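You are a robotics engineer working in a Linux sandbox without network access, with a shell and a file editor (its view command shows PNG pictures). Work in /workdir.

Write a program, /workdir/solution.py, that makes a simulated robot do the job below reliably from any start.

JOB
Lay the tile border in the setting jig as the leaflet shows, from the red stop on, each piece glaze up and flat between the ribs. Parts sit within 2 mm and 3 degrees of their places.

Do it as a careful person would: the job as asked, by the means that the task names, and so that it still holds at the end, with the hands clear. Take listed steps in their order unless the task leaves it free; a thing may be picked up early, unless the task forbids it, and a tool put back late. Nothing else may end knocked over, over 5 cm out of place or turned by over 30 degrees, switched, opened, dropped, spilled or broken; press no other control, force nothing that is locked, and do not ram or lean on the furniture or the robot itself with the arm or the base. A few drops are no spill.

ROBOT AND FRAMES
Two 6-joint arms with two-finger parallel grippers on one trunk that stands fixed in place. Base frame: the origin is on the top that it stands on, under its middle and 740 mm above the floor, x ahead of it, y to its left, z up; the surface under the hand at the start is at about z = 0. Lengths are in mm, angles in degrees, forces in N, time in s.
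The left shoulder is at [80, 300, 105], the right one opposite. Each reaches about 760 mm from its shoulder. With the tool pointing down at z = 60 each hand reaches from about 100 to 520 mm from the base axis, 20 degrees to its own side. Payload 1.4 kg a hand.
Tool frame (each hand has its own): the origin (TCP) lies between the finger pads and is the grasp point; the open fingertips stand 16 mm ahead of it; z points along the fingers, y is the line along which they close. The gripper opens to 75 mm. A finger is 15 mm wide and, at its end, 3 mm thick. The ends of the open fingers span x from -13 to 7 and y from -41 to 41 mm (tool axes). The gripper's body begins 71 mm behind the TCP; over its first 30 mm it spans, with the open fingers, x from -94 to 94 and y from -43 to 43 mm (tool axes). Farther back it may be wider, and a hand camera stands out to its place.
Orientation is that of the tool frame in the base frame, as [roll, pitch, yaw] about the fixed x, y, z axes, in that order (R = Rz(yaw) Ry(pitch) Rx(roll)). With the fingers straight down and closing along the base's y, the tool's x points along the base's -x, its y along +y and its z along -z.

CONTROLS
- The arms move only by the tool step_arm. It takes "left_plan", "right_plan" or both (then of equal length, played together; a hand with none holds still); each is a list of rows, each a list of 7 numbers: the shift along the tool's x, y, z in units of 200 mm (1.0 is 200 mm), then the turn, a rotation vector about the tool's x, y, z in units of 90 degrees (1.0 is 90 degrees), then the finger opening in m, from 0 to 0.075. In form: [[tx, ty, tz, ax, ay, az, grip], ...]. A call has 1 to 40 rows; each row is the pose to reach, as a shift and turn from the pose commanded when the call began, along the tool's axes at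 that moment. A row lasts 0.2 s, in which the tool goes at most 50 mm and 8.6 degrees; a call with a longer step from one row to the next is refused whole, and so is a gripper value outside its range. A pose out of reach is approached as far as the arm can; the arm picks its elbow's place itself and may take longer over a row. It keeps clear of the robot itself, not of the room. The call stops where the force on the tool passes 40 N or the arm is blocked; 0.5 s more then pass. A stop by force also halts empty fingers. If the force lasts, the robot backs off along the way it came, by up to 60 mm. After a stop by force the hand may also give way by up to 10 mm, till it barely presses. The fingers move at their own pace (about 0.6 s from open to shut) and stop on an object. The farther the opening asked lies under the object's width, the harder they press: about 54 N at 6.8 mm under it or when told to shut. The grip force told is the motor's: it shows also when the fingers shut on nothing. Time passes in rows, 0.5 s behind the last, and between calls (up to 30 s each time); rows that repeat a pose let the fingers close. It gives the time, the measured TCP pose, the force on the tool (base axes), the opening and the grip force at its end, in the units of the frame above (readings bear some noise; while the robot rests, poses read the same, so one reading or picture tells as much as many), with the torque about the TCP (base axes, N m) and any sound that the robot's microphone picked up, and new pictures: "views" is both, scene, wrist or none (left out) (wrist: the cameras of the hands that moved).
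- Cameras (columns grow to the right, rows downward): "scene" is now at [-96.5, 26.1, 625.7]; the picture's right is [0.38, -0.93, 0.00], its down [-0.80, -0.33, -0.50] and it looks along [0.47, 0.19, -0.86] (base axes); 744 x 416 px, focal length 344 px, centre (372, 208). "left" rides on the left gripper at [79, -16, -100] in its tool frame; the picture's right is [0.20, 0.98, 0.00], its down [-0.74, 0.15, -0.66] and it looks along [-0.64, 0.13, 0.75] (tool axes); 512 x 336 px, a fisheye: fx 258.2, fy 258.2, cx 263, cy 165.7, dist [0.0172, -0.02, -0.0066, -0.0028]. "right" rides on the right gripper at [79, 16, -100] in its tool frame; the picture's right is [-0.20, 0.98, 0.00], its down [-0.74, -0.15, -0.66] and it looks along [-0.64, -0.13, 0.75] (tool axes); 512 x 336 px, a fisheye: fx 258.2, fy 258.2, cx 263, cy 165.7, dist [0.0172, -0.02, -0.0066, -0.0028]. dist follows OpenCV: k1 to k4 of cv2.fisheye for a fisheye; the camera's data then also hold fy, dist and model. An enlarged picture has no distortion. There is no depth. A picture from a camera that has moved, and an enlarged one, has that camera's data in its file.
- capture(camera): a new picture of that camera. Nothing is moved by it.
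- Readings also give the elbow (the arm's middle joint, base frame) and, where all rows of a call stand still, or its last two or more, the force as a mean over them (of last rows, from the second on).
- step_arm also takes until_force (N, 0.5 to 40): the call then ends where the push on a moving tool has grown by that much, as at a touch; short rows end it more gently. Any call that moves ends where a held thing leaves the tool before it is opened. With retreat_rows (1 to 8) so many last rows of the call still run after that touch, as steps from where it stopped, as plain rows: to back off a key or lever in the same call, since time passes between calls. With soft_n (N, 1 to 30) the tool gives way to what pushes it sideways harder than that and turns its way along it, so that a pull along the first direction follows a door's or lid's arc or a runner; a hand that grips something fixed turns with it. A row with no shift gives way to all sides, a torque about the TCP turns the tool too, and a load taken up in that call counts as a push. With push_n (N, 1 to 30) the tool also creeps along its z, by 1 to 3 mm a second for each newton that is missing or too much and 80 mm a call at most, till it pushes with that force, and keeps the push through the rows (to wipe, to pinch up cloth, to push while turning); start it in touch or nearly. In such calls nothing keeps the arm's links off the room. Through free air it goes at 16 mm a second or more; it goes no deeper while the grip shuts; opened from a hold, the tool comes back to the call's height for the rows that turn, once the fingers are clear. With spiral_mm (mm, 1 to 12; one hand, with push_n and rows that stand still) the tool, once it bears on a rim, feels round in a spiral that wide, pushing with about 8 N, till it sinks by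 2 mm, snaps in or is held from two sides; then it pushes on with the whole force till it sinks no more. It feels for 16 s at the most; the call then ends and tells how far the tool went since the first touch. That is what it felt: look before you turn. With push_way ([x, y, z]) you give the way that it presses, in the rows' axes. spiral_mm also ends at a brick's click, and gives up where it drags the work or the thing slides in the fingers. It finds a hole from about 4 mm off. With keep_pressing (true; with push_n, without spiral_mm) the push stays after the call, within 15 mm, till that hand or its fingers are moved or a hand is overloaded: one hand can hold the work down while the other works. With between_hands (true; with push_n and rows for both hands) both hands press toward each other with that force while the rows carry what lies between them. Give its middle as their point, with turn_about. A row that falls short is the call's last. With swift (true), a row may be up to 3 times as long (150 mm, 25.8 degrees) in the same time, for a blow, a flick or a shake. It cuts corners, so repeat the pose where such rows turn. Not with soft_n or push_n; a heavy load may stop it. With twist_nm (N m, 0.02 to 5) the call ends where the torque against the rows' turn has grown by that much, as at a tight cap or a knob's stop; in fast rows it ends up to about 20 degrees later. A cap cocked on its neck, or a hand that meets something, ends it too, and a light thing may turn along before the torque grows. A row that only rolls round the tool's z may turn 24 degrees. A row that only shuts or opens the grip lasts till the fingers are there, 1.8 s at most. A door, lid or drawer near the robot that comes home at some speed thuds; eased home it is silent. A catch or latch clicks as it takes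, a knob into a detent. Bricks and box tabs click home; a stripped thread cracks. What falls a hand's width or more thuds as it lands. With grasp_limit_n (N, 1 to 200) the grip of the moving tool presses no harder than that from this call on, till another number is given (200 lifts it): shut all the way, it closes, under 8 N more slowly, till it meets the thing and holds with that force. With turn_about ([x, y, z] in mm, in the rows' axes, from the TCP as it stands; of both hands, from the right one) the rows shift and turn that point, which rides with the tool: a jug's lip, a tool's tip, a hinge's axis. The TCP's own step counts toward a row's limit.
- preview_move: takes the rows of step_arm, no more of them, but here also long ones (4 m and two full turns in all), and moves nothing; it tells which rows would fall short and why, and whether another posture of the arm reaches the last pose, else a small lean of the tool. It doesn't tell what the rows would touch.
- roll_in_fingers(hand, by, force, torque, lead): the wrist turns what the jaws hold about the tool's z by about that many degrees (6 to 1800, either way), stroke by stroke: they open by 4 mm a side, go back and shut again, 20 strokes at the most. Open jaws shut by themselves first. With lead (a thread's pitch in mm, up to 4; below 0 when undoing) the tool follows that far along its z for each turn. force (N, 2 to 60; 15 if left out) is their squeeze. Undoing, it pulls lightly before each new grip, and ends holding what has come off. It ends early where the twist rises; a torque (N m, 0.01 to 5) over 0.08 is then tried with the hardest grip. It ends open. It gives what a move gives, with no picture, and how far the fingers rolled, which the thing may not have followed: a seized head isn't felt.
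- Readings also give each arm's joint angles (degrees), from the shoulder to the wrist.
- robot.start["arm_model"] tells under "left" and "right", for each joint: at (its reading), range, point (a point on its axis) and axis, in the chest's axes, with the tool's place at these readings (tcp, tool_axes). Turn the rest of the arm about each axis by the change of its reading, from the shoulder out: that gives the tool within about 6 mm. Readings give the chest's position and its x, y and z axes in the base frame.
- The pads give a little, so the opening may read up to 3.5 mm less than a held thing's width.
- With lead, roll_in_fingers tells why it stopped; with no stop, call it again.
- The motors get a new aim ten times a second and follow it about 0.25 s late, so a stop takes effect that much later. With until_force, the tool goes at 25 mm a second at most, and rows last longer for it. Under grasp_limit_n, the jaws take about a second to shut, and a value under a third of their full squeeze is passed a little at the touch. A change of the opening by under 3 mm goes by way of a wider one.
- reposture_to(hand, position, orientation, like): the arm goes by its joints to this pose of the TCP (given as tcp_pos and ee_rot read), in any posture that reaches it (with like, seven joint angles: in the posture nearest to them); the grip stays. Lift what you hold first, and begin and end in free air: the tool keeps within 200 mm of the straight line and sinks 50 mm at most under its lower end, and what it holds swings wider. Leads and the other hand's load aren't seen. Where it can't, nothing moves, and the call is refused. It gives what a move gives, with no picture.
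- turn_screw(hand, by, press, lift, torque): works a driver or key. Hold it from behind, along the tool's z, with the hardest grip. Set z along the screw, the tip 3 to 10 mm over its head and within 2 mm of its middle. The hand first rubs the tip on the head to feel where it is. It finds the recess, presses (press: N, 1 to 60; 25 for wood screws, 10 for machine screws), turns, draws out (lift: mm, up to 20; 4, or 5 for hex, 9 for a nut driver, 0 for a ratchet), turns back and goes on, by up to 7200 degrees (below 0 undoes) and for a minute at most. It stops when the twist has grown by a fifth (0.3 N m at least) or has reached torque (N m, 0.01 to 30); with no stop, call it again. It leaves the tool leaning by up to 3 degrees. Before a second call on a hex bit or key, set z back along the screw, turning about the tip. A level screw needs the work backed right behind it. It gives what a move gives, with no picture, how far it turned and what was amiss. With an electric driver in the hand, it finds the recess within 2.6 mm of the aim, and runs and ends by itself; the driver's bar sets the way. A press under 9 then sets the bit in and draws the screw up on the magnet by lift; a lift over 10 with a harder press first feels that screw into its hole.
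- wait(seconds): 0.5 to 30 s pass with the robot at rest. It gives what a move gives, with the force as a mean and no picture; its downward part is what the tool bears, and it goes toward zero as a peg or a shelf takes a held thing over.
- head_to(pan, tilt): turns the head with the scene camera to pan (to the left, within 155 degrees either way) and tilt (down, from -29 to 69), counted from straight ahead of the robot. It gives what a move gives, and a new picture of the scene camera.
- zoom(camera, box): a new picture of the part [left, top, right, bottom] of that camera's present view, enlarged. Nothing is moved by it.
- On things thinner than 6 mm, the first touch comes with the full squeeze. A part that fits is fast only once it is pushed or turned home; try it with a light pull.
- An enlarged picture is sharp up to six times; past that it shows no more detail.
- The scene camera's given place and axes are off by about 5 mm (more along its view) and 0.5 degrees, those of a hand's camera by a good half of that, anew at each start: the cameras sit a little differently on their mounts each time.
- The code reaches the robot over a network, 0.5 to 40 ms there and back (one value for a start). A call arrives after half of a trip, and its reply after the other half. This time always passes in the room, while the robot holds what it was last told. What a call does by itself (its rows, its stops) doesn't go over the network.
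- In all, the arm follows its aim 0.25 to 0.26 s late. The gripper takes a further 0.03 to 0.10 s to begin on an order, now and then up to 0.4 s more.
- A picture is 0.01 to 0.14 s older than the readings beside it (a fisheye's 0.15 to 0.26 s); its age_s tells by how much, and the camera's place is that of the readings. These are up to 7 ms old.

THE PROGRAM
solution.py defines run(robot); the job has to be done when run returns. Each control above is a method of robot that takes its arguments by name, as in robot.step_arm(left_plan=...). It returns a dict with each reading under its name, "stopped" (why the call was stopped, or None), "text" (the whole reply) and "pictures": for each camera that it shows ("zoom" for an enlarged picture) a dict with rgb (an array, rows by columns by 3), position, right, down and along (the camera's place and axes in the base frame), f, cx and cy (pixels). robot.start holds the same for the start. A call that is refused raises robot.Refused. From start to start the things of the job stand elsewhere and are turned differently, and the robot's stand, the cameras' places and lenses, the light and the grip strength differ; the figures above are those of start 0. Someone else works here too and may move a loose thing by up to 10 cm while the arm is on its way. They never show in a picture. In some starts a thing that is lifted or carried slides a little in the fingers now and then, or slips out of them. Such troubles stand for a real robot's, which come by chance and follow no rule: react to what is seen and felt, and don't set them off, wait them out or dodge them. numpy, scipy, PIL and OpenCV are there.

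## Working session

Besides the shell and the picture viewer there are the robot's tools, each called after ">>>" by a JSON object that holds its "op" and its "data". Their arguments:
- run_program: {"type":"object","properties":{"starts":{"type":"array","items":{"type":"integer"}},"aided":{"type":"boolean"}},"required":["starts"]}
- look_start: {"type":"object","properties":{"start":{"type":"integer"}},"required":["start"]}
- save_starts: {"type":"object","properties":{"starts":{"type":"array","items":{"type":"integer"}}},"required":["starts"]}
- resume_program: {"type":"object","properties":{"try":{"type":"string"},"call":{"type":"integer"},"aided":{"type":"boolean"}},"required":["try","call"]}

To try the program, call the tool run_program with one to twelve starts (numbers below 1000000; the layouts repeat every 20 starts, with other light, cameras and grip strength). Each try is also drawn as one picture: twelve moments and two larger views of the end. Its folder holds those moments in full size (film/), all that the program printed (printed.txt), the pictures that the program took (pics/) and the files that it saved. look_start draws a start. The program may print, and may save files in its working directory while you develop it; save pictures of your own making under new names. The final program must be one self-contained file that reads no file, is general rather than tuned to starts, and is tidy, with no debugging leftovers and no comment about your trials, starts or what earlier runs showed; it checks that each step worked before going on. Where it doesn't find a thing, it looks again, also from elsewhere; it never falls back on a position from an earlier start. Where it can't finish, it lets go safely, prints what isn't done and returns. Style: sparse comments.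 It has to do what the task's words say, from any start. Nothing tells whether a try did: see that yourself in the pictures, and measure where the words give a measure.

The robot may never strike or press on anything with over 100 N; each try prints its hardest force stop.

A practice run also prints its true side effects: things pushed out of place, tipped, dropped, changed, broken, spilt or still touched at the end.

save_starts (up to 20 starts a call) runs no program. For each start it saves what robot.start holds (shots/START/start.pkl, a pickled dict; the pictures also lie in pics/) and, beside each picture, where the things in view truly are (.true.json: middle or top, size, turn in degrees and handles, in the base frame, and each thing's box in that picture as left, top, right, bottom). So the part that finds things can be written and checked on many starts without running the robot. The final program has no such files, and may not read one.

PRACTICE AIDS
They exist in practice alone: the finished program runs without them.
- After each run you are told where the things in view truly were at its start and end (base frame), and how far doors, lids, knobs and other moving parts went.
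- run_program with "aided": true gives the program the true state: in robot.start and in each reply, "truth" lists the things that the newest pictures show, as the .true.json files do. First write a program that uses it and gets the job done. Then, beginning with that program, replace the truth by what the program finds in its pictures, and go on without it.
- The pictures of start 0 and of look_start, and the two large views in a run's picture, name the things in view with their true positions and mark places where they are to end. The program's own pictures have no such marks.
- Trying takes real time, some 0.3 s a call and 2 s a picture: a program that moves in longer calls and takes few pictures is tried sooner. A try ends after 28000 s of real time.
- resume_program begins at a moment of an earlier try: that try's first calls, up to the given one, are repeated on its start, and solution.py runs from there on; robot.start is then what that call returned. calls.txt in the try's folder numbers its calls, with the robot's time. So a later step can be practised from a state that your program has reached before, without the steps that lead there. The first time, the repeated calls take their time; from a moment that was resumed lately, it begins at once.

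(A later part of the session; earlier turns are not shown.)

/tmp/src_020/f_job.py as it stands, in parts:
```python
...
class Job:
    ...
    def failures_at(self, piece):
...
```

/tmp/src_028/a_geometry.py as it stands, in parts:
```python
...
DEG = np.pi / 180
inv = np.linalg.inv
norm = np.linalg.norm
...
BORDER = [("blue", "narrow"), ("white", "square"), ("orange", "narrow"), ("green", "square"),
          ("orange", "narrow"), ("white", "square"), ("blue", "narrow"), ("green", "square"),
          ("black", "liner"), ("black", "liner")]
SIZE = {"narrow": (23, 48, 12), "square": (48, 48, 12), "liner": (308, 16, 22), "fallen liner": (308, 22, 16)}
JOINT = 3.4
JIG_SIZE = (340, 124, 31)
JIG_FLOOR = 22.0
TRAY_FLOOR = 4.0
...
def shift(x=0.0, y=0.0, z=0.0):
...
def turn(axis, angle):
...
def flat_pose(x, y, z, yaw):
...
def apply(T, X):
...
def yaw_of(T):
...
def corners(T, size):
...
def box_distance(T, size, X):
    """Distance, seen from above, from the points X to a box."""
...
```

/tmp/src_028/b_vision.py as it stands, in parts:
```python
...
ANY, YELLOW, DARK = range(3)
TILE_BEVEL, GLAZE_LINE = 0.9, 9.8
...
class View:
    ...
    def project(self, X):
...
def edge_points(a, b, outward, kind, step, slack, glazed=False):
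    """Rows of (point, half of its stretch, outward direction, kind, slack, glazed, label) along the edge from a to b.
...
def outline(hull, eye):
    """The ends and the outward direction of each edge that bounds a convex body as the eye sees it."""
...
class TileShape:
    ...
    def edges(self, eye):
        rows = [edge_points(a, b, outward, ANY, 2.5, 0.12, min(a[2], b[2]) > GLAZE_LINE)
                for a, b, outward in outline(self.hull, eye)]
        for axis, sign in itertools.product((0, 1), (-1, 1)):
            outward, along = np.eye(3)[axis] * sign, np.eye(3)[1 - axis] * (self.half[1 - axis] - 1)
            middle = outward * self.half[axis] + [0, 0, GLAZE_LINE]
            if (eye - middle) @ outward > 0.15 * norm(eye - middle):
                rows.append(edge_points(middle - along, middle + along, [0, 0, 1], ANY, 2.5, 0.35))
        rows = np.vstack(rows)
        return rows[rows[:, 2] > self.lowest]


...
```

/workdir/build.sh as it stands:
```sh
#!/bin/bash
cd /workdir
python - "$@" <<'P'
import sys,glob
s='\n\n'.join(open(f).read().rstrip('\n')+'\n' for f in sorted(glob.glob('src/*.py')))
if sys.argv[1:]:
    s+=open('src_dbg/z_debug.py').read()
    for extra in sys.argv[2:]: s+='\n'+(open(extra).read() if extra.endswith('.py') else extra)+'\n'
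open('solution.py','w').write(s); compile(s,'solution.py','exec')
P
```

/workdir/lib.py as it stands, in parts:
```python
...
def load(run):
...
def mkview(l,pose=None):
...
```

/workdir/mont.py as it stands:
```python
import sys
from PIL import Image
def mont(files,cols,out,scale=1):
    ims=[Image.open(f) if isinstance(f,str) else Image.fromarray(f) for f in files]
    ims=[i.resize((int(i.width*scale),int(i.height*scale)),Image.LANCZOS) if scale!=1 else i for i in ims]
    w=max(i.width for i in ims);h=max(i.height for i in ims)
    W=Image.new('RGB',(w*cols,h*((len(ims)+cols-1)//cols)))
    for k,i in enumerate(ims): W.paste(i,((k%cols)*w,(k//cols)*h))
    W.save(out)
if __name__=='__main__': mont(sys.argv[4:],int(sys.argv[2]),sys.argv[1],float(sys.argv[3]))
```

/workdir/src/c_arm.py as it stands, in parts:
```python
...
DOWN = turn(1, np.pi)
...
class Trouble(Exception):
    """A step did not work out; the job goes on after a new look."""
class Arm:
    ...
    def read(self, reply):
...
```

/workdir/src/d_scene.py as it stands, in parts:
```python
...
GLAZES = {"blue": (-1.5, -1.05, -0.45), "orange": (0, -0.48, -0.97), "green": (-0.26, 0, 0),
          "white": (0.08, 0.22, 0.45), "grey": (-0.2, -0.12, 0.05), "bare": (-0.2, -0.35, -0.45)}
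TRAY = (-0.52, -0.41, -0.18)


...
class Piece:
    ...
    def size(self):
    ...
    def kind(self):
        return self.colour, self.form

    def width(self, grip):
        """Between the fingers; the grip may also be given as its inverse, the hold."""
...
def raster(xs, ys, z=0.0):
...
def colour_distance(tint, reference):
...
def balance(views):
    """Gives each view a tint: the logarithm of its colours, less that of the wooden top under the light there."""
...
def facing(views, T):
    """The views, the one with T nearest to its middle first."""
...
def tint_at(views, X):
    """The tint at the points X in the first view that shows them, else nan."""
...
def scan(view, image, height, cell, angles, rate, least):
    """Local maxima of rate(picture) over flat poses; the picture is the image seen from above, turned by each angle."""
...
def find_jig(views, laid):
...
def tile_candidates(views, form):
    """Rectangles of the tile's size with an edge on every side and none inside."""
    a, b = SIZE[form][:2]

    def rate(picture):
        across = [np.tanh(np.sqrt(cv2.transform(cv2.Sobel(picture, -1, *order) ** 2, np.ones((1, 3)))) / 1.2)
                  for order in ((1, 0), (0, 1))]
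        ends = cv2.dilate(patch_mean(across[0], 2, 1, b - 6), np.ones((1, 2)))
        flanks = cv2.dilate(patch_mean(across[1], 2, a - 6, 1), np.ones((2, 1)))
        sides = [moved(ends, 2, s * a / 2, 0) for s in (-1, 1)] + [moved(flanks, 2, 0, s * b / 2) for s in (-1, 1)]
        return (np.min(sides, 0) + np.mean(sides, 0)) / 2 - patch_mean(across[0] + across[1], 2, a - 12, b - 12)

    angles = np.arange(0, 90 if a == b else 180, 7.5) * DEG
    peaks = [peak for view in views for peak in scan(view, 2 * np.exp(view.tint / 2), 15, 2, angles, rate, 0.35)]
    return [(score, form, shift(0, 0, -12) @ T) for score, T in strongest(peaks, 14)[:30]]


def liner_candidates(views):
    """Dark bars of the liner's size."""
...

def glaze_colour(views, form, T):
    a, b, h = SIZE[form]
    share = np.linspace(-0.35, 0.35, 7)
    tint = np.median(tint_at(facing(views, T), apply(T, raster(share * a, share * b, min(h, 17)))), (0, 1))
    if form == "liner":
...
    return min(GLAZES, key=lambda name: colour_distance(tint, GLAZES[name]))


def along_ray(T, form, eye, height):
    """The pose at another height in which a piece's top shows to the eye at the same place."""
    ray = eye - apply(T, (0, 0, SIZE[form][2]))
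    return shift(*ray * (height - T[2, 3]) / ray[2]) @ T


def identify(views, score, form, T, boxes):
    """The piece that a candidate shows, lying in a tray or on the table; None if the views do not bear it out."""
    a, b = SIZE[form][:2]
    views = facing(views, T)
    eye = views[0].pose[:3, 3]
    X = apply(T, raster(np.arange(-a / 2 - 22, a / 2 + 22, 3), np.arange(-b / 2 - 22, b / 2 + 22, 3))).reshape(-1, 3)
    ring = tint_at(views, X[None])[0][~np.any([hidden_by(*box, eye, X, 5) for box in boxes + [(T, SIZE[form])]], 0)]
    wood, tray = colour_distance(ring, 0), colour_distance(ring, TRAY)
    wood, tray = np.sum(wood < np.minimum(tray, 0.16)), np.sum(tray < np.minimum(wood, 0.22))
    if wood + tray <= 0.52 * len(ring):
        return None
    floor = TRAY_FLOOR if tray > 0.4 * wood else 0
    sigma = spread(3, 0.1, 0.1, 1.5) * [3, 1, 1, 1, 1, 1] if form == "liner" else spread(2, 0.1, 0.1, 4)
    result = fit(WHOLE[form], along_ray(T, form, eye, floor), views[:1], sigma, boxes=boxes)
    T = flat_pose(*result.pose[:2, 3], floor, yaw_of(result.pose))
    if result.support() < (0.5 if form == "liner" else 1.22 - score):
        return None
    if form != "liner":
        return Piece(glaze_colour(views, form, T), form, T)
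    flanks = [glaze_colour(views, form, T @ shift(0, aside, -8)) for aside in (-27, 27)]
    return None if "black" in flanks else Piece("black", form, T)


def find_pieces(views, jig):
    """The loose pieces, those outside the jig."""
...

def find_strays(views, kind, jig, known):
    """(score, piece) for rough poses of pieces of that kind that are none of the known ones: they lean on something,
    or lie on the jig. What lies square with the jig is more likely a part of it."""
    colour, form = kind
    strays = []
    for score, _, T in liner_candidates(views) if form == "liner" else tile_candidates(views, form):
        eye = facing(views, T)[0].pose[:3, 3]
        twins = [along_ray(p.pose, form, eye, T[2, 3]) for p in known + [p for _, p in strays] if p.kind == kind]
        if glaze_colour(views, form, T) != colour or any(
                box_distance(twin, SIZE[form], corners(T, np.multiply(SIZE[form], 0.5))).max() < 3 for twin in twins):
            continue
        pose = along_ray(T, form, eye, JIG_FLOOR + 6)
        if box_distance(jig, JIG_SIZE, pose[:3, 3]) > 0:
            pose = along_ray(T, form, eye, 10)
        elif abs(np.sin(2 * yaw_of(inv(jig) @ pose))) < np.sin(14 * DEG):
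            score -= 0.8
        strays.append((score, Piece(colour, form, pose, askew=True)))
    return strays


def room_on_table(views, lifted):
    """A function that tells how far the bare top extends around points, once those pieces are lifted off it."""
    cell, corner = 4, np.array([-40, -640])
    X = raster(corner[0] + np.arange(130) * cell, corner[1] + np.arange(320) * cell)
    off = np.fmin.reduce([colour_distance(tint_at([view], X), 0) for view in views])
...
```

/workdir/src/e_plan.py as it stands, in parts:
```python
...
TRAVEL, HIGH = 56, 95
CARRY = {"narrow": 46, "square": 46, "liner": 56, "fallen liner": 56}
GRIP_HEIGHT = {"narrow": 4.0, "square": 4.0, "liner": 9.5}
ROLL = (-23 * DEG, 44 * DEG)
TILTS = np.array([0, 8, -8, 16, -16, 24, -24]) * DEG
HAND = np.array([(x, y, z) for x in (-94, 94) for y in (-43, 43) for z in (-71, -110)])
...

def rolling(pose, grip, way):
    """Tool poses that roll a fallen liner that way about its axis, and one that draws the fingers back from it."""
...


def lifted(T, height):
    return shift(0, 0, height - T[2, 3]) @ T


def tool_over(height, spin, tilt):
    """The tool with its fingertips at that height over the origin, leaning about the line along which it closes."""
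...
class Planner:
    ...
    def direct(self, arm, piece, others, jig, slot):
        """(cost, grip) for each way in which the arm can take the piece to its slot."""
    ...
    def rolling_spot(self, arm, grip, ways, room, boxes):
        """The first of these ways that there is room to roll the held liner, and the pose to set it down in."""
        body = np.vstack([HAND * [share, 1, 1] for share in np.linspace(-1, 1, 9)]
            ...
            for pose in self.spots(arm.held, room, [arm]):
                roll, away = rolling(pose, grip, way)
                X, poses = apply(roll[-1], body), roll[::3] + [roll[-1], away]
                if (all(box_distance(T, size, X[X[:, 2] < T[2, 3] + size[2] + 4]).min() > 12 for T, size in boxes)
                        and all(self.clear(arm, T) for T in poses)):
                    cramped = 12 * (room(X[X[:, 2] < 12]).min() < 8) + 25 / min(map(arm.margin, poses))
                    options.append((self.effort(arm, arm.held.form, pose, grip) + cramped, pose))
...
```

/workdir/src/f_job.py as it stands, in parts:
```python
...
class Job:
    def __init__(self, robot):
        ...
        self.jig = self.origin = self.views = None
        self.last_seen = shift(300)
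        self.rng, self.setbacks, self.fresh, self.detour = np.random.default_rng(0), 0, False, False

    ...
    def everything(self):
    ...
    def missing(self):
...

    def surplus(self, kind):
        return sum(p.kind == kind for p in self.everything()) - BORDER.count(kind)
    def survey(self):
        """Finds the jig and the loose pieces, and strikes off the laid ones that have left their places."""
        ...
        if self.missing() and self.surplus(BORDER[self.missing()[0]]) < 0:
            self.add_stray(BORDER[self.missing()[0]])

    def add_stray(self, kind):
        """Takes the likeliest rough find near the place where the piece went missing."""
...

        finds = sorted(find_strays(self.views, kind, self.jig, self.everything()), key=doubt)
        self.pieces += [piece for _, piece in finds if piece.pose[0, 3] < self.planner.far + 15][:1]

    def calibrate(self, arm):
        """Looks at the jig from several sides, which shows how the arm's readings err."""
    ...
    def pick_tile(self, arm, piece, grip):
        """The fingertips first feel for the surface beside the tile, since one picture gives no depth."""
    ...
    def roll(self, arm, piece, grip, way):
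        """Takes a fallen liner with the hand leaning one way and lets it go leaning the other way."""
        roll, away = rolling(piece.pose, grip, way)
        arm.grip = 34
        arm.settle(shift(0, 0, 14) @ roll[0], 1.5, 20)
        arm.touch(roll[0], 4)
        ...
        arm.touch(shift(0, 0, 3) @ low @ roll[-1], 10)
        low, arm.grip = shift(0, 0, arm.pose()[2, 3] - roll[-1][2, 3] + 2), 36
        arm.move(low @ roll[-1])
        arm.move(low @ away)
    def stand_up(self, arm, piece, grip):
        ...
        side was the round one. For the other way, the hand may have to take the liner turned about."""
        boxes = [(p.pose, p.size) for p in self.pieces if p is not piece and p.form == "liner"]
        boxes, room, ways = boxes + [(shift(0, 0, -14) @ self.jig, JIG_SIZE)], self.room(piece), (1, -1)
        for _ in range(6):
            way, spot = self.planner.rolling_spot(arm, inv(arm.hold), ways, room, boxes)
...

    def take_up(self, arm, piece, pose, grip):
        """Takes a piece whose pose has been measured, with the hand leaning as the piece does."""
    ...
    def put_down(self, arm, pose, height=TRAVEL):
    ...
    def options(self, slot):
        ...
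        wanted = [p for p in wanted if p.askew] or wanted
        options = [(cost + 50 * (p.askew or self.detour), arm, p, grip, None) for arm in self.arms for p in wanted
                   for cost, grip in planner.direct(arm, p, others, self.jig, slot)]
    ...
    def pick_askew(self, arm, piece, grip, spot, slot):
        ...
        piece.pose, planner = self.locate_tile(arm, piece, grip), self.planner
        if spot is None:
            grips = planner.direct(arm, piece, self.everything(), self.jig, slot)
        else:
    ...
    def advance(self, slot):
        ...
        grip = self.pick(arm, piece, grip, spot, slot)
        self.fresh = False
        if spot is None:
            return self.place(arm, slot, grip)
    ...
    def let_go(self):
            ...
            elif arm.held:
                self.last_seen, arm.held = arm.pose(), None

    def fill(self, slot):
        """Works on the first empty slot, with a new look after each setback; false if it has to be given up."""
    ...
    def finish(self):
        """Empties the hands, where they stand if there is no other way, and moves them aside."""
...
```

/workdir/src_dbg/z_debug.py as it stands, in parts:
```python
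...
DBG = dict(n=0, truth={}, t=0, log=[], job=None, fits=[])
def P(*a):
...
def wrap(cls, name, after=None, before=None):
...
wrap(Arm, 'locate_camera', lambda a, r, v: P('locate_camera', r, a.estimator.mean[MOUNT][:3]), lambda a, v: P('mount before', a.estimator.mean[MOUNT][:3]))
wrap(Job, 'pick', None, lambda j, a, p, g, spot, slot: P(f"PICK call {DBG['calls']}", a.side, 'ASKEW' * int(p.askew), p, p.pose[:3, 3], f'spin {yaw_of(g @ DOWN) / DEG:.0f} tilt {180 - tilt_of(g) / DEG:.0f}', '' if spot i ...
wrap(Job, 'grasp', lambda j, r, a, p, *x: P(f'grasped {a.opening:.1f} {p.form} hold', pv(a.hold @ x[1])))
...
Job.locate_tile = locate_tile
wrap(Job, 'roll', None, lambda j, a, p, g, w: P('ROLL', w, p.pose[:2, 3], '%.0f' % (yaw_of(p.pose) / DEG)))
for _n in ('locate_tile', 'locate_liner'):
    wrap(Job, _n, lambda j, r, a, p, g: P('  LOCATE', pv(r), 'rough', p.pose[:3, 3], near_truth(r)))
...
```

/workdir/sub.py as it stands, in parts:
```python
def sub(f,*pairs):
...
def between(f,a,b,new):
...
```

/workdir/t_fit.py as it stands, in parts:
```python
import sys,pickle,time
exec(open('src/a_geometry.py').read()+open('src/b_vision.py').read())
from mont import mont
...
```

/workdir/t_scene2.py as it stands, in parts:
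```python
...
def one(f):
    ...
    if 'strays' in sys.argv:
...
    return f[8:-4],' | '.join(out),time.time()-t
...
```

View /workdir/runs/031_start116/film.png

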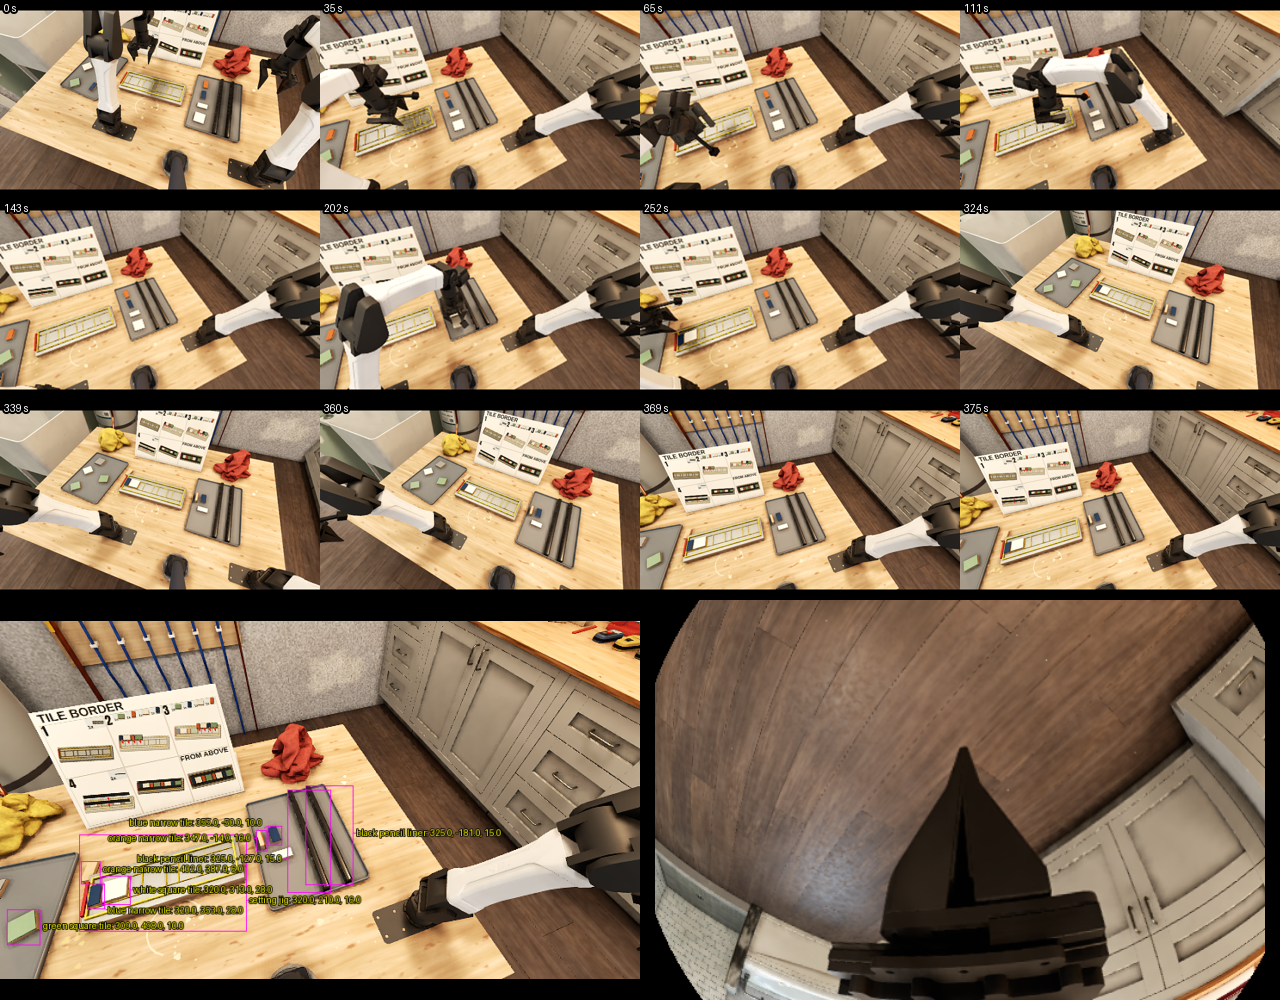

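```bash
cd /workdir && grep -E "INJECTED|ODD|TROUBLE|STANDUP|ROLL|LAID|LOCATE|PUT|FEEL|PICK" runs/031_start110/dbg.txt | cut -c1-170 | tail -62; for s in 110 111 115 116; do grep -A3 INJECTED runs/031_start$s/dbg.txt | grep INJ | cut -c1-100; tail -1 runs/031_start$s/dbg.txt; done
```

```text
[1190] PICK call 689 right  black liner [ 358.11 -168.58    4.  ] spin 180 tilt 8 relay [185.  20.]
[1215]   LOCATE [ 359.75 -164.03    3.5     0.      0.    175.43] rough [ 359.21 -169.75    4.  ] TRUE black pencil liner [361.0, -166.0, 15.0] yaw -5.0 tilt 0 z [4.0, 26
[1223] PUT call 706 [185.  20.   0.]
[1235] INJECTED DROP black liner [303.91 -68.7  106.99]
[1235] TROUBLE the black liner is not in the fingers call 714 pic 85
[1250]   ODD black pencil liner [308.0, -97.0, 27.0] yaw 7.0 tilt 1 [12.0, 41.0]
[1250] PICK call 725 right ASKEW black liner [ 351.57 -139.45   10.  ] spin 0 tilt 8 relay [170.  40.]
[1340]   LOCATE [ 352.41 -137.56    2.51   -0.16    2.22    8.29] rough [ 352.71 -140.48   10.  ] TRUE black pencil liner [340.0, -139.0, 17.0] yaw 8.0 tilt 90 z [4.0, 30
[1350] STANDUP call 799
[1350] PUT call 799 [125. -20.   0.]
[1372] ROLL 1 [125.84 -19.2 ] 60
[1408]   LOCATE [119.03 -15.3   -5.01   0.     0.    60.79] rough [125.84 -19.2    0.  ] TRUE black pencil liner [107.0, -16.0, 8.0] yaw 60.0 tilt 90 z [0.0, 16.0]
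[1414] PUT call 843 [ 305. -380.    0.]
[1437] ROLL -1 [ 305.74 -379.43] -20
[1470]   LOCATE [ 308.65 -371.47    0.85    0.      0.    -20.19] rough [ 305.74 -379.43    0.  ] TRUE black pencil liner [295.0, -370.0, 11.0] yaw -21.0 tilt 0 z [0.0, 2
[1478] PUT call 885 [170.  40.   0.]
[1502] PICK call 897 left  black liner [169.54  40.89   0.  ] spin 180 tilt 0 
[1540]   LOCATE [162.46  39.46  -0.58   0.     0.    59.7 ] rough [164.19  38.46   0.  ] TRUE black pencil liner [159.0, 38.0, 11.0] yaw 59.0 tilt 0 z [0.0, 22.0]
[1624]   FEEL ends [7.   0.09] y 0.35 TRUE black pencil liner [-6.31  0.11] z[22.0, 51.0] mid 4.0 tilt 1
[1709] TROUBLE the liner is not in its place call 1045 pic 94
[1726]   ODD black pencil liner [308.0, -97.0, 27.0] yaw 7.0 tilt 1 [12.0, 41.0]
[1726] PICK call 1056 right ASKEW black liner [376.51 -82.29  10.  ] spin 0 tilt 8 relay [170. -20.]
[1806]   LOCATE [378.6  -88.66  12.83  -0.28   4.07   7.91] rough [377.78 -83.48  10.  ] TRUE white narrow tile [333.0, -89.0, 10.0] yaw -3.0 tilt 0 z [4.0, 16.0]
[1811] PUT call 1116 [170. -20.   0.]
[1818] TROUBLE the black liner is not in the fingers call 1120 pic 95
[1835]   ODD black pencil liner [239.0, -76.0, 25.0] yaw 31.0 tilt 86 [0.0, 50.0]
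[1835] PICK call 1132 right ASKEW black liner [263.67 -64.39  10.  ] spin 0 tilt 8 relay [170.  20.]
[1915]   LOCATE [265.9  -66.42  12.22   1.59  -5.51  32.23] rough [265.62 -65.78  10.  ] TRUE black pencil liner [239.0, -76.0, 25.0] yaw 31.0 tilt 86 z [0.0, 50.0]
[1923] STANDUP call 1194
[1923] PUT call 1194 [125. -20.   0.]
[1942] ROLL 1 [126.2  -19.29] 60
[1978]   LOCATE [115.52 -13.14  -4.86   0.     0.    59.75] rough [126.2  -19.29   0.  ] TRUE black pencil liner [94.0, -29.0, 8.0] yaw 59.0 tilt 90 z [0.0, 16.0]
[1988] PUT call 1240 [ 305. -380.    0.]
[2011] ROLL -1 [ 306.16 -379.52] -20
[2043]   LOCATE [ 308.52 -373.1     0.95    0.      0.    -20.77] rough [ 306.16 -379.52    0.  ] TRUE black pencil liner [278.0, -365.0, 11.0] yaw -21.0 tilt 0 z [0.0, 2
[2050] PUT call 1280 [170.  20.   0.]
[2074] PICK call 1292 left  black liner [262.68 -73.23   4.  ] spin 180 tilt 0 
[2103] TROUBLE the black liner is not where it was call 1302 pic 100
[2120] PICK call 1312 left ASKEW black liner [177.01  34.1   10.  ] spin 180 tilt 0 relay [200. 180.]
[2222]   LOCATE [169.05  33.71  -0.57  -0.17   0.3   60.12] rough [171.76  31.23  10.  ] TRUE black pencil liner [149.0, 3.0, 11.0] yaw 60.0 tilt 0 z [0.0, 22.0]
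[2229] PUT call 1390 [200. 180.   0.]
[2254] PICK call 1401 left  black liner [159.93  -0.     0.  ] spin 180 tilt 0 
[2263] TROUBLE the black liner is not where it was call 1405 pic 103
[2280] PICK call 1416 left ASKEW black liner [424.84 175.62  28.  ] spin 0 tilt 0 relay [185.  40.]
[2345]   LOCATE [425.75 170.28  24.87   0.79  -1.12  70.53] rough [418.28 173.16  28.  ] TRUE black pencil liner [421.0, 166.0, 37.0] yaw 71.0 tilt 1 z [22.0, 51.0]
[2351] PUT call 1466 [185.  40.   0.]
[2382] PICK call 1480 left  black liner [228.95 203.43   0.  ] spin 0 tilt 0 
[2400]   LOCATE [223.11 200.11  -1.16   0.     0.    40.14] rough [222.4  200.98   0.  ] TRUE black pencil liner [219.0, 197.0, 11.0] yaw -141.0 tilt 0 z [0.0, 22.0]
[2472]   FEEL ends [ 0.16 -0.4 ] y 0.35 TRUE black pencil liner [ 0.35 -0.65] z[22.0, 44.0] mid 0.0 tilt 0
[2472] LAID 8 [0.   0.35 0.   0.   0.   0.  ] TRUE black pencil liner [ 0.35 -0.65] z[22.0, 44.0] mid 0.0 tilt 0
[2472] PICK call 1546 left  black liner [190.28  40.9    0.  ] spin 0 tilt 0 
[2492]   LOCATE [ 183.72   37.3    -0.65   -0.     -0.   -119.98] rough [183.28  37.55   0.  ] TRUE black pencil liner [179.0, 36.0, 11.0] yaw -120.0 tilt 0 z [0.0, 22.0]
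[2509] INJECTED DROP black liner [255.48  71.75 104.63]
[2509] TROUBLE the black liner is not in the fingers call 1571 pic 110
[2525] PICK call 1582 left  black liner [216.04  40.35   0.  ] spin 180 tilt 0 relay [230. 100.]
[2554]   LOCATE [204.61  39.58  -0.78   0.     0.    60.8 ] rough [210.15  36.43   0.  ] TRUE black pencil liner [204.0, 44.0, 11.0] yaw -120.0 tilt 0 z [0.0, 22.0]
[2561] PUT call 1600 [230. 100.   0.]
[2589] PICK call 1613 left  black liner [237.21 103.27   0.  ] spin 180 tilt 0 
[2600]   LOCATE [ 230.95   99.57   -0.82   -0.     -0.   -120.07] rough [231.32  99.35   0.  ] TRUE black pencil liner [222.0, 89.0, 11.0] yaw 60.0 tilt 0 z [0.0, 22.0]
[2677]   FEEL ends [2.06 2.32] y -0.35 TRUE black pencil liner [-0.35  0.65] z[22.0, 47.0] mid 2.0 tilt 15
[2744]   FEEL ends [ 0.33 -0.12] y -0.35 TRUE black pencil liner [-0.95 -0.63] z[22.0, 44.0] mid 0.0 tilt 0
[2744] LAID 9 [  0.    -0.35   0.     0.     0.   180.  ] TRUE black pencil liner [-0.95 -0.63] z[22.0, 44.0] mid 0.0 tilt 0
[224] INJECTED DROP white square [452.43 353.93 102.46]
[344] INJECTED DROP white square [269.1   80.25 100.19]
[505] INJECTED DROP orange narrow [458.92 340.06 101.71]
[560] INJECTED DROP orange narrow [293.92  78.21 100.86]
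[1175] INJECTED DROP black liner [274.01 -50.94 107.95]
[1235] INJECTED DROP black liner [303.91 -68.7  106.99]
[2509] INJECTED DROP black liner [255.48  71.75 104.63]
[2758] calls 1744 looks 117 real 3558 cpu 144
[203] INJECTED DROP white square [405.49 410.68 101.36]
[318] INJECTED DROP white square [309.69 102.35  98.68]
[487] INJECTED DROP orange narrow [437.68 318.82 100.3 ]
[537] INJECTED DROP orange narrow [437.16 270.7  102.86]
[849] calls 523 looks 58 real 1059 cpu 81
[205] INJECTED DROP white square [391.73 306.48 100.85]
[263] INJECTED DROP white square [183.16 -30.61 100.71]
[461] INJECTED DROP orange narrow [434.35 322.42 100.7 ]
[528] INJECTED DROP orange narrow [164.53   4.56 100.26]
[774] calls 453 looks 51 real 985 cpu 88
[257] INJECTED DROP orange narrow [378.42 355.91 100.43]
[310] INJECTED DROP orange narrow [284.05  22.4  101.93]
[375] calls 233 looks 28 real 469 cpu 53
```

```bash
cd /workdir && mkdir -p keep/src_031 && cp src/*.py keep/src_031/ && cat > t_odd.py <<'E'
exec(open('/workdir/lib.py').read())
from PIL import Image
ims=[]
for f in ['031_start111/odd05','031_start115/odd06','031_start116/odd03']:
    S=pickle.load(open(f'/workdir/runs/{f}.pkl','rb')); V=[mkview(s) for s in S]; balance(V)
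    tr={(t['name'],*t['centre']):t for s in S for t in s['truth']}.values()
    C={form:tile_candidates(V,form) for form in ('narrow','square')}
    for t in tr:
        if t['name'].endswith('tile') and (t['tilt']>1 or 'grey' in t['name']):
            T=flat_pose(*t['centre'][:2],t['centre'][2]-6,t['yaw']*DEG); v=facing(V,T)[0]
            form='narrow' if 'narrow' in t['name'] else 'square'
            near=[(k,round(float(s),2),(c[:2,3]-T[:2,3]).round().tolist(),round(yaw_of(c)/DEG),glaze_colour(V,form,c),np.median(tint_at(facing(V,c),apply(c,raster([-4,0,4],[-12,0,12],12))),(0,1)).round(2)) for k,(s,_,c) in enumerate(C[form]) if norm(c[:2,3]-T[:2,3])<30]
            print(f,t['name'],t['centre'],t['yaw'],t['tilt'],near)
            u=v.project(T[:3,3]).astype(int); a=np.clip(u-50,0,[644,316])
            ims.append(cv2.resize(v.rgb[a[1]:a[1]+100,a[0]:a[0]+100].astype('uint8'),None,fx=2.4,fy=2.4,interpolation=cv2.INTER_CUBIC))
ims+=[ims[0]*0]*(-len(ims)%4)
Image.fromarray(np.vstack([np.hstack(ims[k:k+4]) for k in range(0,len(ims),4)])).save('/workdir/v/odd.png')
E
python t_odd.py
```

```text
031_start111/odd05 white square tile [390.0, 480.0, 16.0] 35.0 12 [(5, 0.69, [11.0, 2.0], 38, 'white', array([0.11, 0.26, 0.5 ]))]
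031_start111/odd05 orange narrow tile [490.0, 319.0, 6.0] -121.0 180 [(6, 0.76, [1.0, -5.0], 60, 'grey', array([0.05, 0.09, 0.12]))]
031_start115/odd06 orange narrow tile [474.0, 348.0, 6.0] 151.0 180 [(6, 0.81, [3.0, -5.0], 150, 'grey', array([0.04, 0.08, 0.11]))]
031_start116/odd03 orange narrow tile [347.0, -14.0, 16.0] -88.0 90 []
031_start116/odd03 orange narrow tile [402.0, 387.0, 6.0] 80.0 180 [(9, 0.58, [-3.0, -11.0], 82, 'grey', array([0.  , 0.07, 0.11]))]
```

View /workdir/v/odd.png

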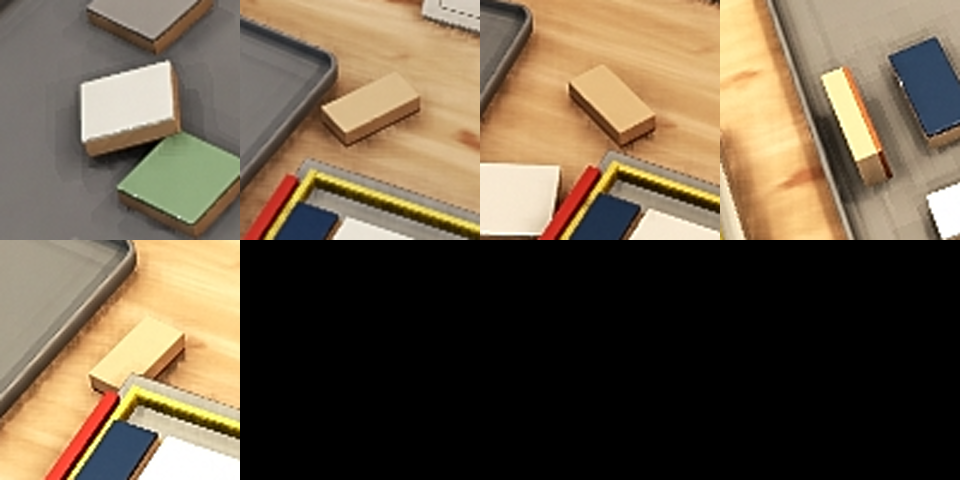

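```bash
cd /workdir && python - <<'E'
from sub import *
sub('src/a_geometry.py','''SIZE = {"narrow": (23, 48, 12), "square": (48, 48, 12), "liner": (308, 16, 22), "fallen liner": (308, 22, 16)}
''','''SIZE = {"narrow": (23, 48, 12), "square": (48, 48, 12), "liner": (308, 16, 22),
        "upturned narrow": (23, 48, 12), "standing narrow": (12, 48, 23), "fallen liner": (308, 22, 16)}
OVERTURNED = ("upturned narrow", "standing narrow")
''')
sub('src/b_vision.py','''        rows = [edge_points(a, b, outward, ANY, 2.5, 0.12, min(a[2], b[2]) > GLAZE_LINE)
                for a, b, outward in outline(self.hull, eye)]
''','''        glazed = self.form not in OVERTURNED
        rows = [edge_points(a, b, outward, ANY, 2.5, 0.12, glazed and min(a[2], b[2]) > GLAZE_LINE)
                for a, b, outward in outline(self.hull, eye)]
''','''            if (eye - middle) @ outward > 0.15 * norm(eye - middle):''','''            if glazed and (eye - middle) @ outward > 0.15 * norm(eye - middle):''')
sub('src/d_scene.py','''"bare": (-0.2, -0.35, -0.45)}
''','''"bare": (-0.2, -0.35, -0.45)}
CLAY = (0.03, 0.08, 0.11)
''','''        return self.colour, self.form

''','''        return self.colour, self.form.split()[-1]

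''','''    a, b = SIZE[form][:2]

    def rate(picture):
        across''','''    a, b, h = SIZE[form]

    def rate(picture):
        across''','''    peaks = [peak for view in views for peak in scan(view, 2 * np.exp(view.tint / 2), 15, 2, angles, rate, 0.35)]
    return [(score, form, shift(0, 0, -12) @ T) for''','''    peaks = [peak for view in views for peak in scan(view, 2 * np.exp(view.tint / 2), h + 3, 2, angles, rate, 0.35)]
    return [(score, form, shift(0, 0, -h) @ T) for''')
between('src/d_scene.py','def glaze_colour','def along_ray','''def glaze_colour(views, form, T):
    """The colour of a piece's top; a narrow tile may land with its clay upward when it falls."""
    a, b, h = SIZE[form]
    share = np.linspace(-0.35, 0.35, 7)
    X = apply(T, raster(share * a, share * b, 17 if form == "liner" else h))
    tint = np.median(tint_at(facing(views, T), X), (0, 1))
    if form == "liner":
        return "black" if tint.mean() < -0.67 else "bare"
    colours = GLAZES if form == "square" else {**GLAZES, "clay": CLAY}
    return min(colours, key=lambda name: colour_distance(tint, colours[name]))


''')
sub('src/d_scene.py','''    if form != "liner":
        return Piece(glaze_colour(views, form, T), form, T)
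''','''    if form != "liner":
        colour = glaze_colour(views, form, T)
        return None if colour == "clay" else Piece(colour, form, T)
''')
between('src/d_scene.py','def find_strays','def room_on_table','''def find_strays(views, colour, form, jig, known):
    """(score, piece) for rough poses of such pieces that are none of the known ones: they lean on something, are
    overturned, or lie on the jig. What lies square with the jig is more likely a part of it."""
    shows, strays = "clay" if form in OVERTURNED else colour, []
    for score, _, T in liner_candidates(views) if form == "liner" else tile_candidates(views, form):
        eye, core = facing(views, T)[0].pose[:3, 3], corners(T, np.multiply(SIZE[form], 0.5))
        twins = [p for p in known + [p for _, p in strays] if p.colour == colour or shows == "clay"]
        if glaze_colour(views, form, T) != shows or any(
                box_distance(along_ray(p.pose, form, eye, T[2, 3]), p.size, core).max() < 3 for p in twins):
            continue
        pose = along_ray(T, form, eye, JIG_FLOOR + 6)
        if box_distance(jig, JIG_SIZE, pose[:3, 3]) > 0:
            pose = along_ray(T, form, eye, 10)
        elif abs(np.sin(2 * yaw_of(inv(jig) @ pose))) < np.sin(14 * DEG):
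            score -= 0.8
        strays.append((score, Piece(colour, form, pose, askew=True)))
    return strays


''')
sub('src/e_plan.py','''CARRY = {"narrow": 46, "square": 46, "liner": 56, "fallen liner": 56}
GRIP_HEIGHT = {"narrow": 4.0, "square": 4.0, "liner": 9.5}
ROLL = (-23 * DEG, 44 * DEG)
''','''CARRY = {form: 56 if "liner" in form else 46 for form in SIZE}
GRIP_HEIGHT = {form: 9.5 if "liner" in form else 4.0 for form in SIZE}
# The axis about which a piece is rolled, that axis' height, and the hand's lean before and after.
ROLLS = {"fallen liner": (0, 8, (-23, 44)), "upturned narrow": (1, 6, (-37, 39)), "standing narrow": (1, 8, (-30, 30))}
''')
between('src/e_plan.py','def rolling(','def lifted','''def rolling(form, pose, grip, way):
    """Tool poses that roll a piece that way about its length, and one that draws the fingers back from it."""
    axis, height, leans = ROLLS[form]
    level = tool_over(-7 * axis, np.round(yaw_of(grip @ DOWN) / np.pi) * np.pi, 0)
    poses = [pose @ shift(0, 0, height) @ turn(axis, way * lean * DEG) @ level for lean in np.linspace(*leans, 12)]
    return poses, poses[-1] @ shift(0, 0, -48)


''')
sub('src/e_plan.py','''there is room to roll the held liner''','''there is room to roll the held piece''',
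'''                roll, away = rolling(pose, grip, way)
                X, poses = apply(roll[-1], body), roll[::3] + [roll[-1], away]
''','''                roll, away = rolling(arm.held.form, pose, grip, way)
                X, poses = np.r_[apply(roll[0], body), apply(roll[-1], body)], roll[::3] + [roll[-1], away]
''','''cramped = 12 * (room(X[X[:, 2] < 12]).min() < 8)''','''cramped = 12 * (room(X[X[:, 2] < 18]).min() < 8)''')
sub('src/f_job.py','''        finds = sorted(find_strays(self.views, kind, self.jig, self.everything()), key=doubt)
        self.pieces += [piece for _, piece in finds if piece.pose[0, 3] < self.planner.far + 15][:1]
''','''        finds = [find for way_up in (form, *OVERTURNED * (form == "narrow"))
                 for find in find_strays(self.views, colour, way_up, self.jig, self.everything())]
        self.pieces += [p for _, p in sorted(finds, key=doubt) if p.pose[0, 3] < self.planner.far + 15][:1]
''','def add_stray(self, kind):','def add_stray(self, colour, form):','self.add_stray(BORDER[self.missing()[0]])','self.add_stray(*BORDER[self.missing()[0]])',
'''        """Takes a fallen liner with the hand leaning one way and lets it go leaning the other way."""
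        roll, away = rolling(piece.pose, grip, way)
        arm.grip = 34
''','''        """Takes a piece with the hand leaning one way and lets it go leaning the other way."""
        roll, away = rolling(piece.form, piece.pose, grip, way)
        arm.grip = piece.size[1] + 12
''','''roll[-1][2, 3] + 2), 36
''','''roll[-1][2, 3] + 2), piece.size[1] + 14
''','''        boxes = [(p.pose, p.size) for p in self.pieces if p is not piece and p.form == "liner"]
        boxes, room, ways = boxes + [(shift(0, 0, -14) @ self.jig, JIG_SIZE)], self.room(piece), (1, -1)
''','''        boxes, room, ways = self.obstacles(piece), self.room(piece), (1, -1)
''','''    def take_up(self''','''    def turn_over(self, arm, piece, grip):
        """Rolls the held tile from its glaze onto an edge and from an edge onto a face; a new look tells which."""
        way, spot = self.planner.rolling_spot(arm, inv(arm.hold), (1, -1), self.room(piece), self.obstacles(piece))
        if not way:
            raise Trouble("there is no room to turn the tile over")
        self.put_down(arm, spot, 30)
        if piece.form == "upturned narrow":
            self.roll(arm, piece, grip, way)
            piece.form, piece.pose = "standing narrow", piece.pose @ shift(3 * way)
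        self.roll(arm, piece, grip, way)
        self.last_seen = piece.pose
        self.survey()

    def take_up(self''','''    def surplus(self''','''    def obstacles(self, piece):
        return [(p.pose, p.size) for p in self.pieces if p is not piece] + [(shift(0, 0, -14) @ self.jig, JIG_SIZE)]

    def surplus(self''','''        options = [(cost + 50 *''','''        if wanted and wanted[0].form in OVERTURNED:
            return [(cost, arm, wanted[0], grip, None) for arm in self.arms
                    for cost, grip in planner.grips(arm, wanted[0], others)]
        options = [(cost + 50 *''','''        if spot is None:
            grips = planner.direct(''','''        if piece.form in OVERTURNED:
            grips = planner.grips(arm, piece, self.everything())
        elif spot is None:
            grips = planner.direct(''','''        self.fresh = False
        if spot is None:''','''        if piece.form in OVERTURNED:
            return self.turn_over(arm, piece, grip)
        self.fresh = False
        if spot is None:''')
sub('t_scene2.py','''        for kind in set(BORDER): out+=[f'STRAY {p} {p.pose[:3,3].round()}' for s,p in sorted(find_strays(V,kind,J,known),key=lambda f:-f[0])[:1]]''','''        for form in OVERTURNED: out+=[f'STRAY {p.form} {s:.2f} {p.pose[:2,3].round()}' for s,p in sorted(find_strays(V,'blue',form,J,known),key=lambda f:-f[0])[:1] if s>0.3 and p.pose[0,3]<520]''')
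E
cat > t_odd2.py <<'E'
exec(open('/workdir/lib.py').read())
for f in sys.argv[1:]:
    S=pickle.load(open(f'/workdir/runs/{f}.pkl','rb')); V=[mkview(s) for s in S]; balance(V); laid=S[0]['laid']
    tr={(t['name'],*t['centre']):t for s in S for t in s['truth']}.values()
    J=find_jig(V,laid); known=find_pieces(V,J)+[Piece(*BORDER[s],J@L) for s,L in laid.items()]
    print(f,[(t['name'],t['centre'],t['yaw'],t['tilt']) for t in tr if t['name'].endswith('tile') and t['tilt']>1])
    for form in ('narrow',)+OVERTURNED: print('  ',form,[(round(float(s),2),p.pose[:2,3].round().tolist(),round(yaw_of(p.pose)/DEG)) for s,p in sorted(find_strays(V,'orange',form,J,known),key=lambda f:-f[0])[:4]])
E
awk 'length>120{print FILENAME": "FNR}' src/*.py; python t_odd2.py 031_start111/odd05 031_start115/odd06 031_start116/odd03 031_start116/odd05 031_start116/odd07; time python t_scene2.py strays 2>&1 | cut -c1-200 | tail -40
```

```text
031_start111/odd05 [('white square tile', [390.0, 480.0, 16.0], 35.0, 12), ('orange narrow tile', [490.0, 319.0, 6.0], -121.0, 180)]
   narrow []
   upturned narrow [(0.76, [484.0, 311.0], 60), (0.36, [281.0, 622.0], 0), (0.35, [274.0, 73.0], 172)]
   standing narrow [(0.48, [246.0, 196.0], 75), (0.45, [226.0, 196.0], 98), (0.4, [476.0, 306.0], 45), (-0.37, [413.0, 250.0], 0)]
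031_start115/odd06 [('orange narrow tile', [474.0, 348.0, 6.0], 151.0, 180)]
   narrow []
   upturned narrow [(0.81, [471.0, 339.0], 150)]
   standing narrow [(0.44, [418.0, 246.0], 172), (0.43, [57.0, -170.0], 7), (0.43, [460.0, 333.0], 165)]
031_start116/odd03 [('orange narrow tile', [347.0, -14.0, 16.0], -88.0, 90), ('orange narrow tile', [402.0, 387.0, 6.0], 80.0, 180)]
   narrow []
   upturned narrow [(0.58, [379.0, 362.0], 82)]
   standing narrow [(0.94, [333.0, -18.0], 90), (0.47, [260.0, 72.0], 172)]
031_start116/odd05 [('orange narrow tile', [347.0, -14.0, 16.0], -88.0, 90), ('orange narrow tile', [402.0, 387.0, 6.0], 80.0, 180)]
   narrow []
   upturned narrow [(0.53, [392.0, 369.0], 75), (0.37, [344.0, 385.0], 90), (0.36, [216.0, 173.0], 172)]
   standing narrow [(0.87, [329.0, -19.0], 98), (0.44, [150.0, 31.0], 0), (0.43, [211.0, 170.0], 0)]
031_start116/odd07 [('orange narrow tile', [347.0, -14.0, 16.0], -88.0, 90), ('orange narrow tile', [402.0, 387.0, 6.0], 80.0, 180)]
   narrow []
   upturned narrow [(0.52, [379.0, 361.0], 75)]
   standing narrow [(0.93, [333.0, -18.0], 90), (0.45, [259.0, 174.0], 15), (0.44, [260.0, 261.0], 7)]
025_start38_0 STRAY upturned narrow 0.38 [269.  71.] | STRAY standing narrow 0.47 [226. 196.]
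025_start38_1 STRAY upturned narrow 0.39 [269.  71.] | STRAY standing narrow 0.49 [226. 196.]
025_start38_2 STRAY upturned narrow 0.38 [269.  72.] | STRAY standing narrow 0.48 [226. 196.]
025_start38_3 STRAY upturned narrow 0.38 [269.  72.] | STRAY standing narrow 0.48 [226. 196.]
026_start25_0 STRAY standing narrow 0.46 [  56. -169.]
026_start25_1 STRAY upturned narrow 0.40 [197. 275.] | STRAY standing narrow 0.50 [  56. -171.]
026_start25_2 STRAY standing narrow 0.48 [  56. -169.]
026_start25_3 STRAY upturned narrow 0.35 [216. 189.] | STRAY standing narrow 0.47 [  57. -169.]
026_start28_0 STRAY upturned narrow 0.38 [273.  74.] | STRAY standing narrow 0.45 [228. 197.]
026_start28_3 STRAY upturned narrow 0.39 [422. 254.] | STRAY standing narrow 0.48 [415. 248.]
026_start30_1 STRAY standing narrow 0.43 [228. 200.]
026_start30_3 STRAY standing narrow 0.42 [228. 200.]
026_start32_0 STRAY standing narrow 0.47 [  54. -171.]
026_start32_2 STRAY standing narrow 0.43 [300. 635.]
026_start32_3 STRAY standing narrow 0.47 [  55. -171.]
026_start32_4 STRAY standing narrow 0.45 [  54. -171.]
026_start32_5 STRAY standing narrow 0.43 [300. 635.]
026_start33_0 STRAY upturned narrow 0.39 [  64. -172.] | STRAY standing narrow 0.41 [177. 124.]
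026_start33_1 STRAY upturned narrow 0.39 [  64. -172.] | STRAY standing narrow 0.39 [  63. -167.]
026_start35_0 STRAY upturned narrow 0.39 [417. 256.] | STRAY standing narrow 0.51 [229. 200.]
026_start35_1 STRAY upturned narrow 0.38 [417. 255.] | STRAY standing narrow 0.54 [228. 200.]
026_start35_2 STRAY upturned narrow 0.39 [417. 256.] | STRAY standing narrow 0.49 [228. 200.]
026_start35_3 STRAY upturned narrow 0.38 [417. 254.] | STRAY standing narrow 0.48 [292. 631.]
026_start37_0 STRAY upturned narrow 0.44 [252. 277.] | STRAY standing narrow 0.46 [110. 484.]
026_start37_1 STRAY upturned narrow 0.41 [252. 275.] | STRAY standing narrow 0.50 [109. 480.]
026_start37_2 STRAY upturned narrow 0.43 [252. 277.] | STRAY standing narrow 0.43 [109. 484.]
026_start39_0 STRAY upturned narrow 0.35 [239. 589.] | STRAY standing narrow 0.51 [429. 257.]
026_start45_0 STRAY standing narrow 0.43 [ 272. -358.]
026_start45_1 STRAY standing narrow 0.42 [ 272. -358.]
026_start50_0 STRAY standing narrow 0.42 [ 96. 300.]
026_start50_1 STRAY standing narrow 0.42 [ 96. 300.]
026_start50_2 STRAY standing narrow 0.43 [ 96. 300.]
026_start50_3 STRAY standing narrow 0.43 [ 96. 301.]
026_start53_0 STRAY standing narrow 0.43 [ 58. 164.]
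026_start53_1 STRAY upturned narrow 0.36 [130. 273.] | STRAY standing narrow 0.48 [  52. -163.]
026_start53_2 STRAY standing narrow 0.43 [173. 126.]
026_start57_0 STRAY upturned narrow 0.37 [191. 278.]
026_start57_1 STRAY upturned narrow 0.42 [253. 275.] | STRAY standing narrow 0.43 [113. 483.]
026_start57_2 STRAY upturned narrow 0.35 [192. 278.]
91 surveys, mean 5.9 max 7.7 s
real	4m29.780s
user	8m48.623s
sys	0m2.925s
```

```bash
cd /workdir && python - <<'E'
from sub import *
between('src/f_job.py','    def add_stray(','    def calibrate(','''    def add_stray(self, colour, form):
        """Takes the likeliest rough find near the place where the piece went missing."""
        def doubt(find):
            score, piece = find
            return (norm((piece.pose - self.last_seen)[:2, 3]) / 400 + 0.3 * len(self.planner.failures_at(piece))
                    + 0.4 * (piece.form in OVERTURNED) - score)

        forms = (form, *OVERTURNED) if form == "narrow" and self.dropped else (form,)
        finds = [find for f in forms for find in find_strays(self.views, colour, f, self.jig, self.everything())]
        self.pieces += [p for _, p in sorted(finds, key=doubt) if p.pose[0, 3] < self.planner.far + 15][:1]

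''')
sub('src/f_job.py','        self.last_seen = shift(300)\n','        self.last_seen, self.dropped = shift(300), False\n',
'self.last_seen, arm.held = arm.pose(), None','self.last_seen, self.dropped, arm.held = arm.pose(), True, None')
sub('src_dbg/z_debug.py',"for _n in ('locate_tile', 'locate_liner'):","wrap(Job, 'turn_over', None, lambda j, a, p, g: P(f\"TURNOVER call {DBG['calls']}\", p.form))\nfor _n in ('locate_tile', 'locate_liner'):",
"""'ASKEW' * int(p.askew), p, p.pose""","""'ASKEW' * int(p.askew), p, p.pose""",
"""P('ROLL', w, p.pose[:2, 3]""","""P('ROLL', p.form, w, p.pose[:2, 3]""")
E
cat > src_dbg/overturn.py <<'E'
# dev only: overturns a blue narrow tile first, then lays slot 0 only
def _run(robot):
    job = Job(robot); job.survey()
    for arm in job.arms: job.calibrate(arm)
    rng = np.random.default_rng(int(job.jig[0, 3] * 100))
    piece = [p for p in job.pieces if p.kind == BORDER[0]][int(rng.integers(2))]
    _, arm, grip = min(((c, a, g) for a in job.arms for c, g in job.planner.grips(a, piece, job.everything())), key=lambda o: o[0])
    job.pick_tile(arm, piece, grip)
    piece.form, job.dropped = 'upturned narrow', True
    if rng.random() < STAND:
        way, spot = job.planner.rolling_spot(arm, inv(arm.hold), (1, -1), job.room(piece), job.obstacles(piece))
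        job.put_down(arm, spot, 30); job.roll(arm, piece, grip, way); job.last_seen = piece.pose; job.survey()
    else:
        job.turn_over(arm, piece, grip)
    P('SETUP DONE')
    print(job.fill(0)); job.finish()
E
./build.sh dbg src_dbg/overturn.py "STAND=0.4; TRACE=False; VERBOSE=False" && python -c "import solution" && awk 'length>120{print FILENAME": "FNR}' src/*.py; python t_scene2.py 2>&1 | cut -c1-200 | tail
```

```text
020_start15_2 white square tile z[4.0, 39.0]:white square z4.0 dyaw 8
020_start18_0 EXTRA orange narrow [461. 524.   4.] | MISSED orange narrow tile [447.0, 507.0, 10.0] tilt 0
020_start19_0 EXTRA black liner [ 311. -197.    4.] | MISSED black pencil liner [333.0, -201.0, 15.0] tilt 0
91 surveys, mean 4.4 max 5.4 s
```

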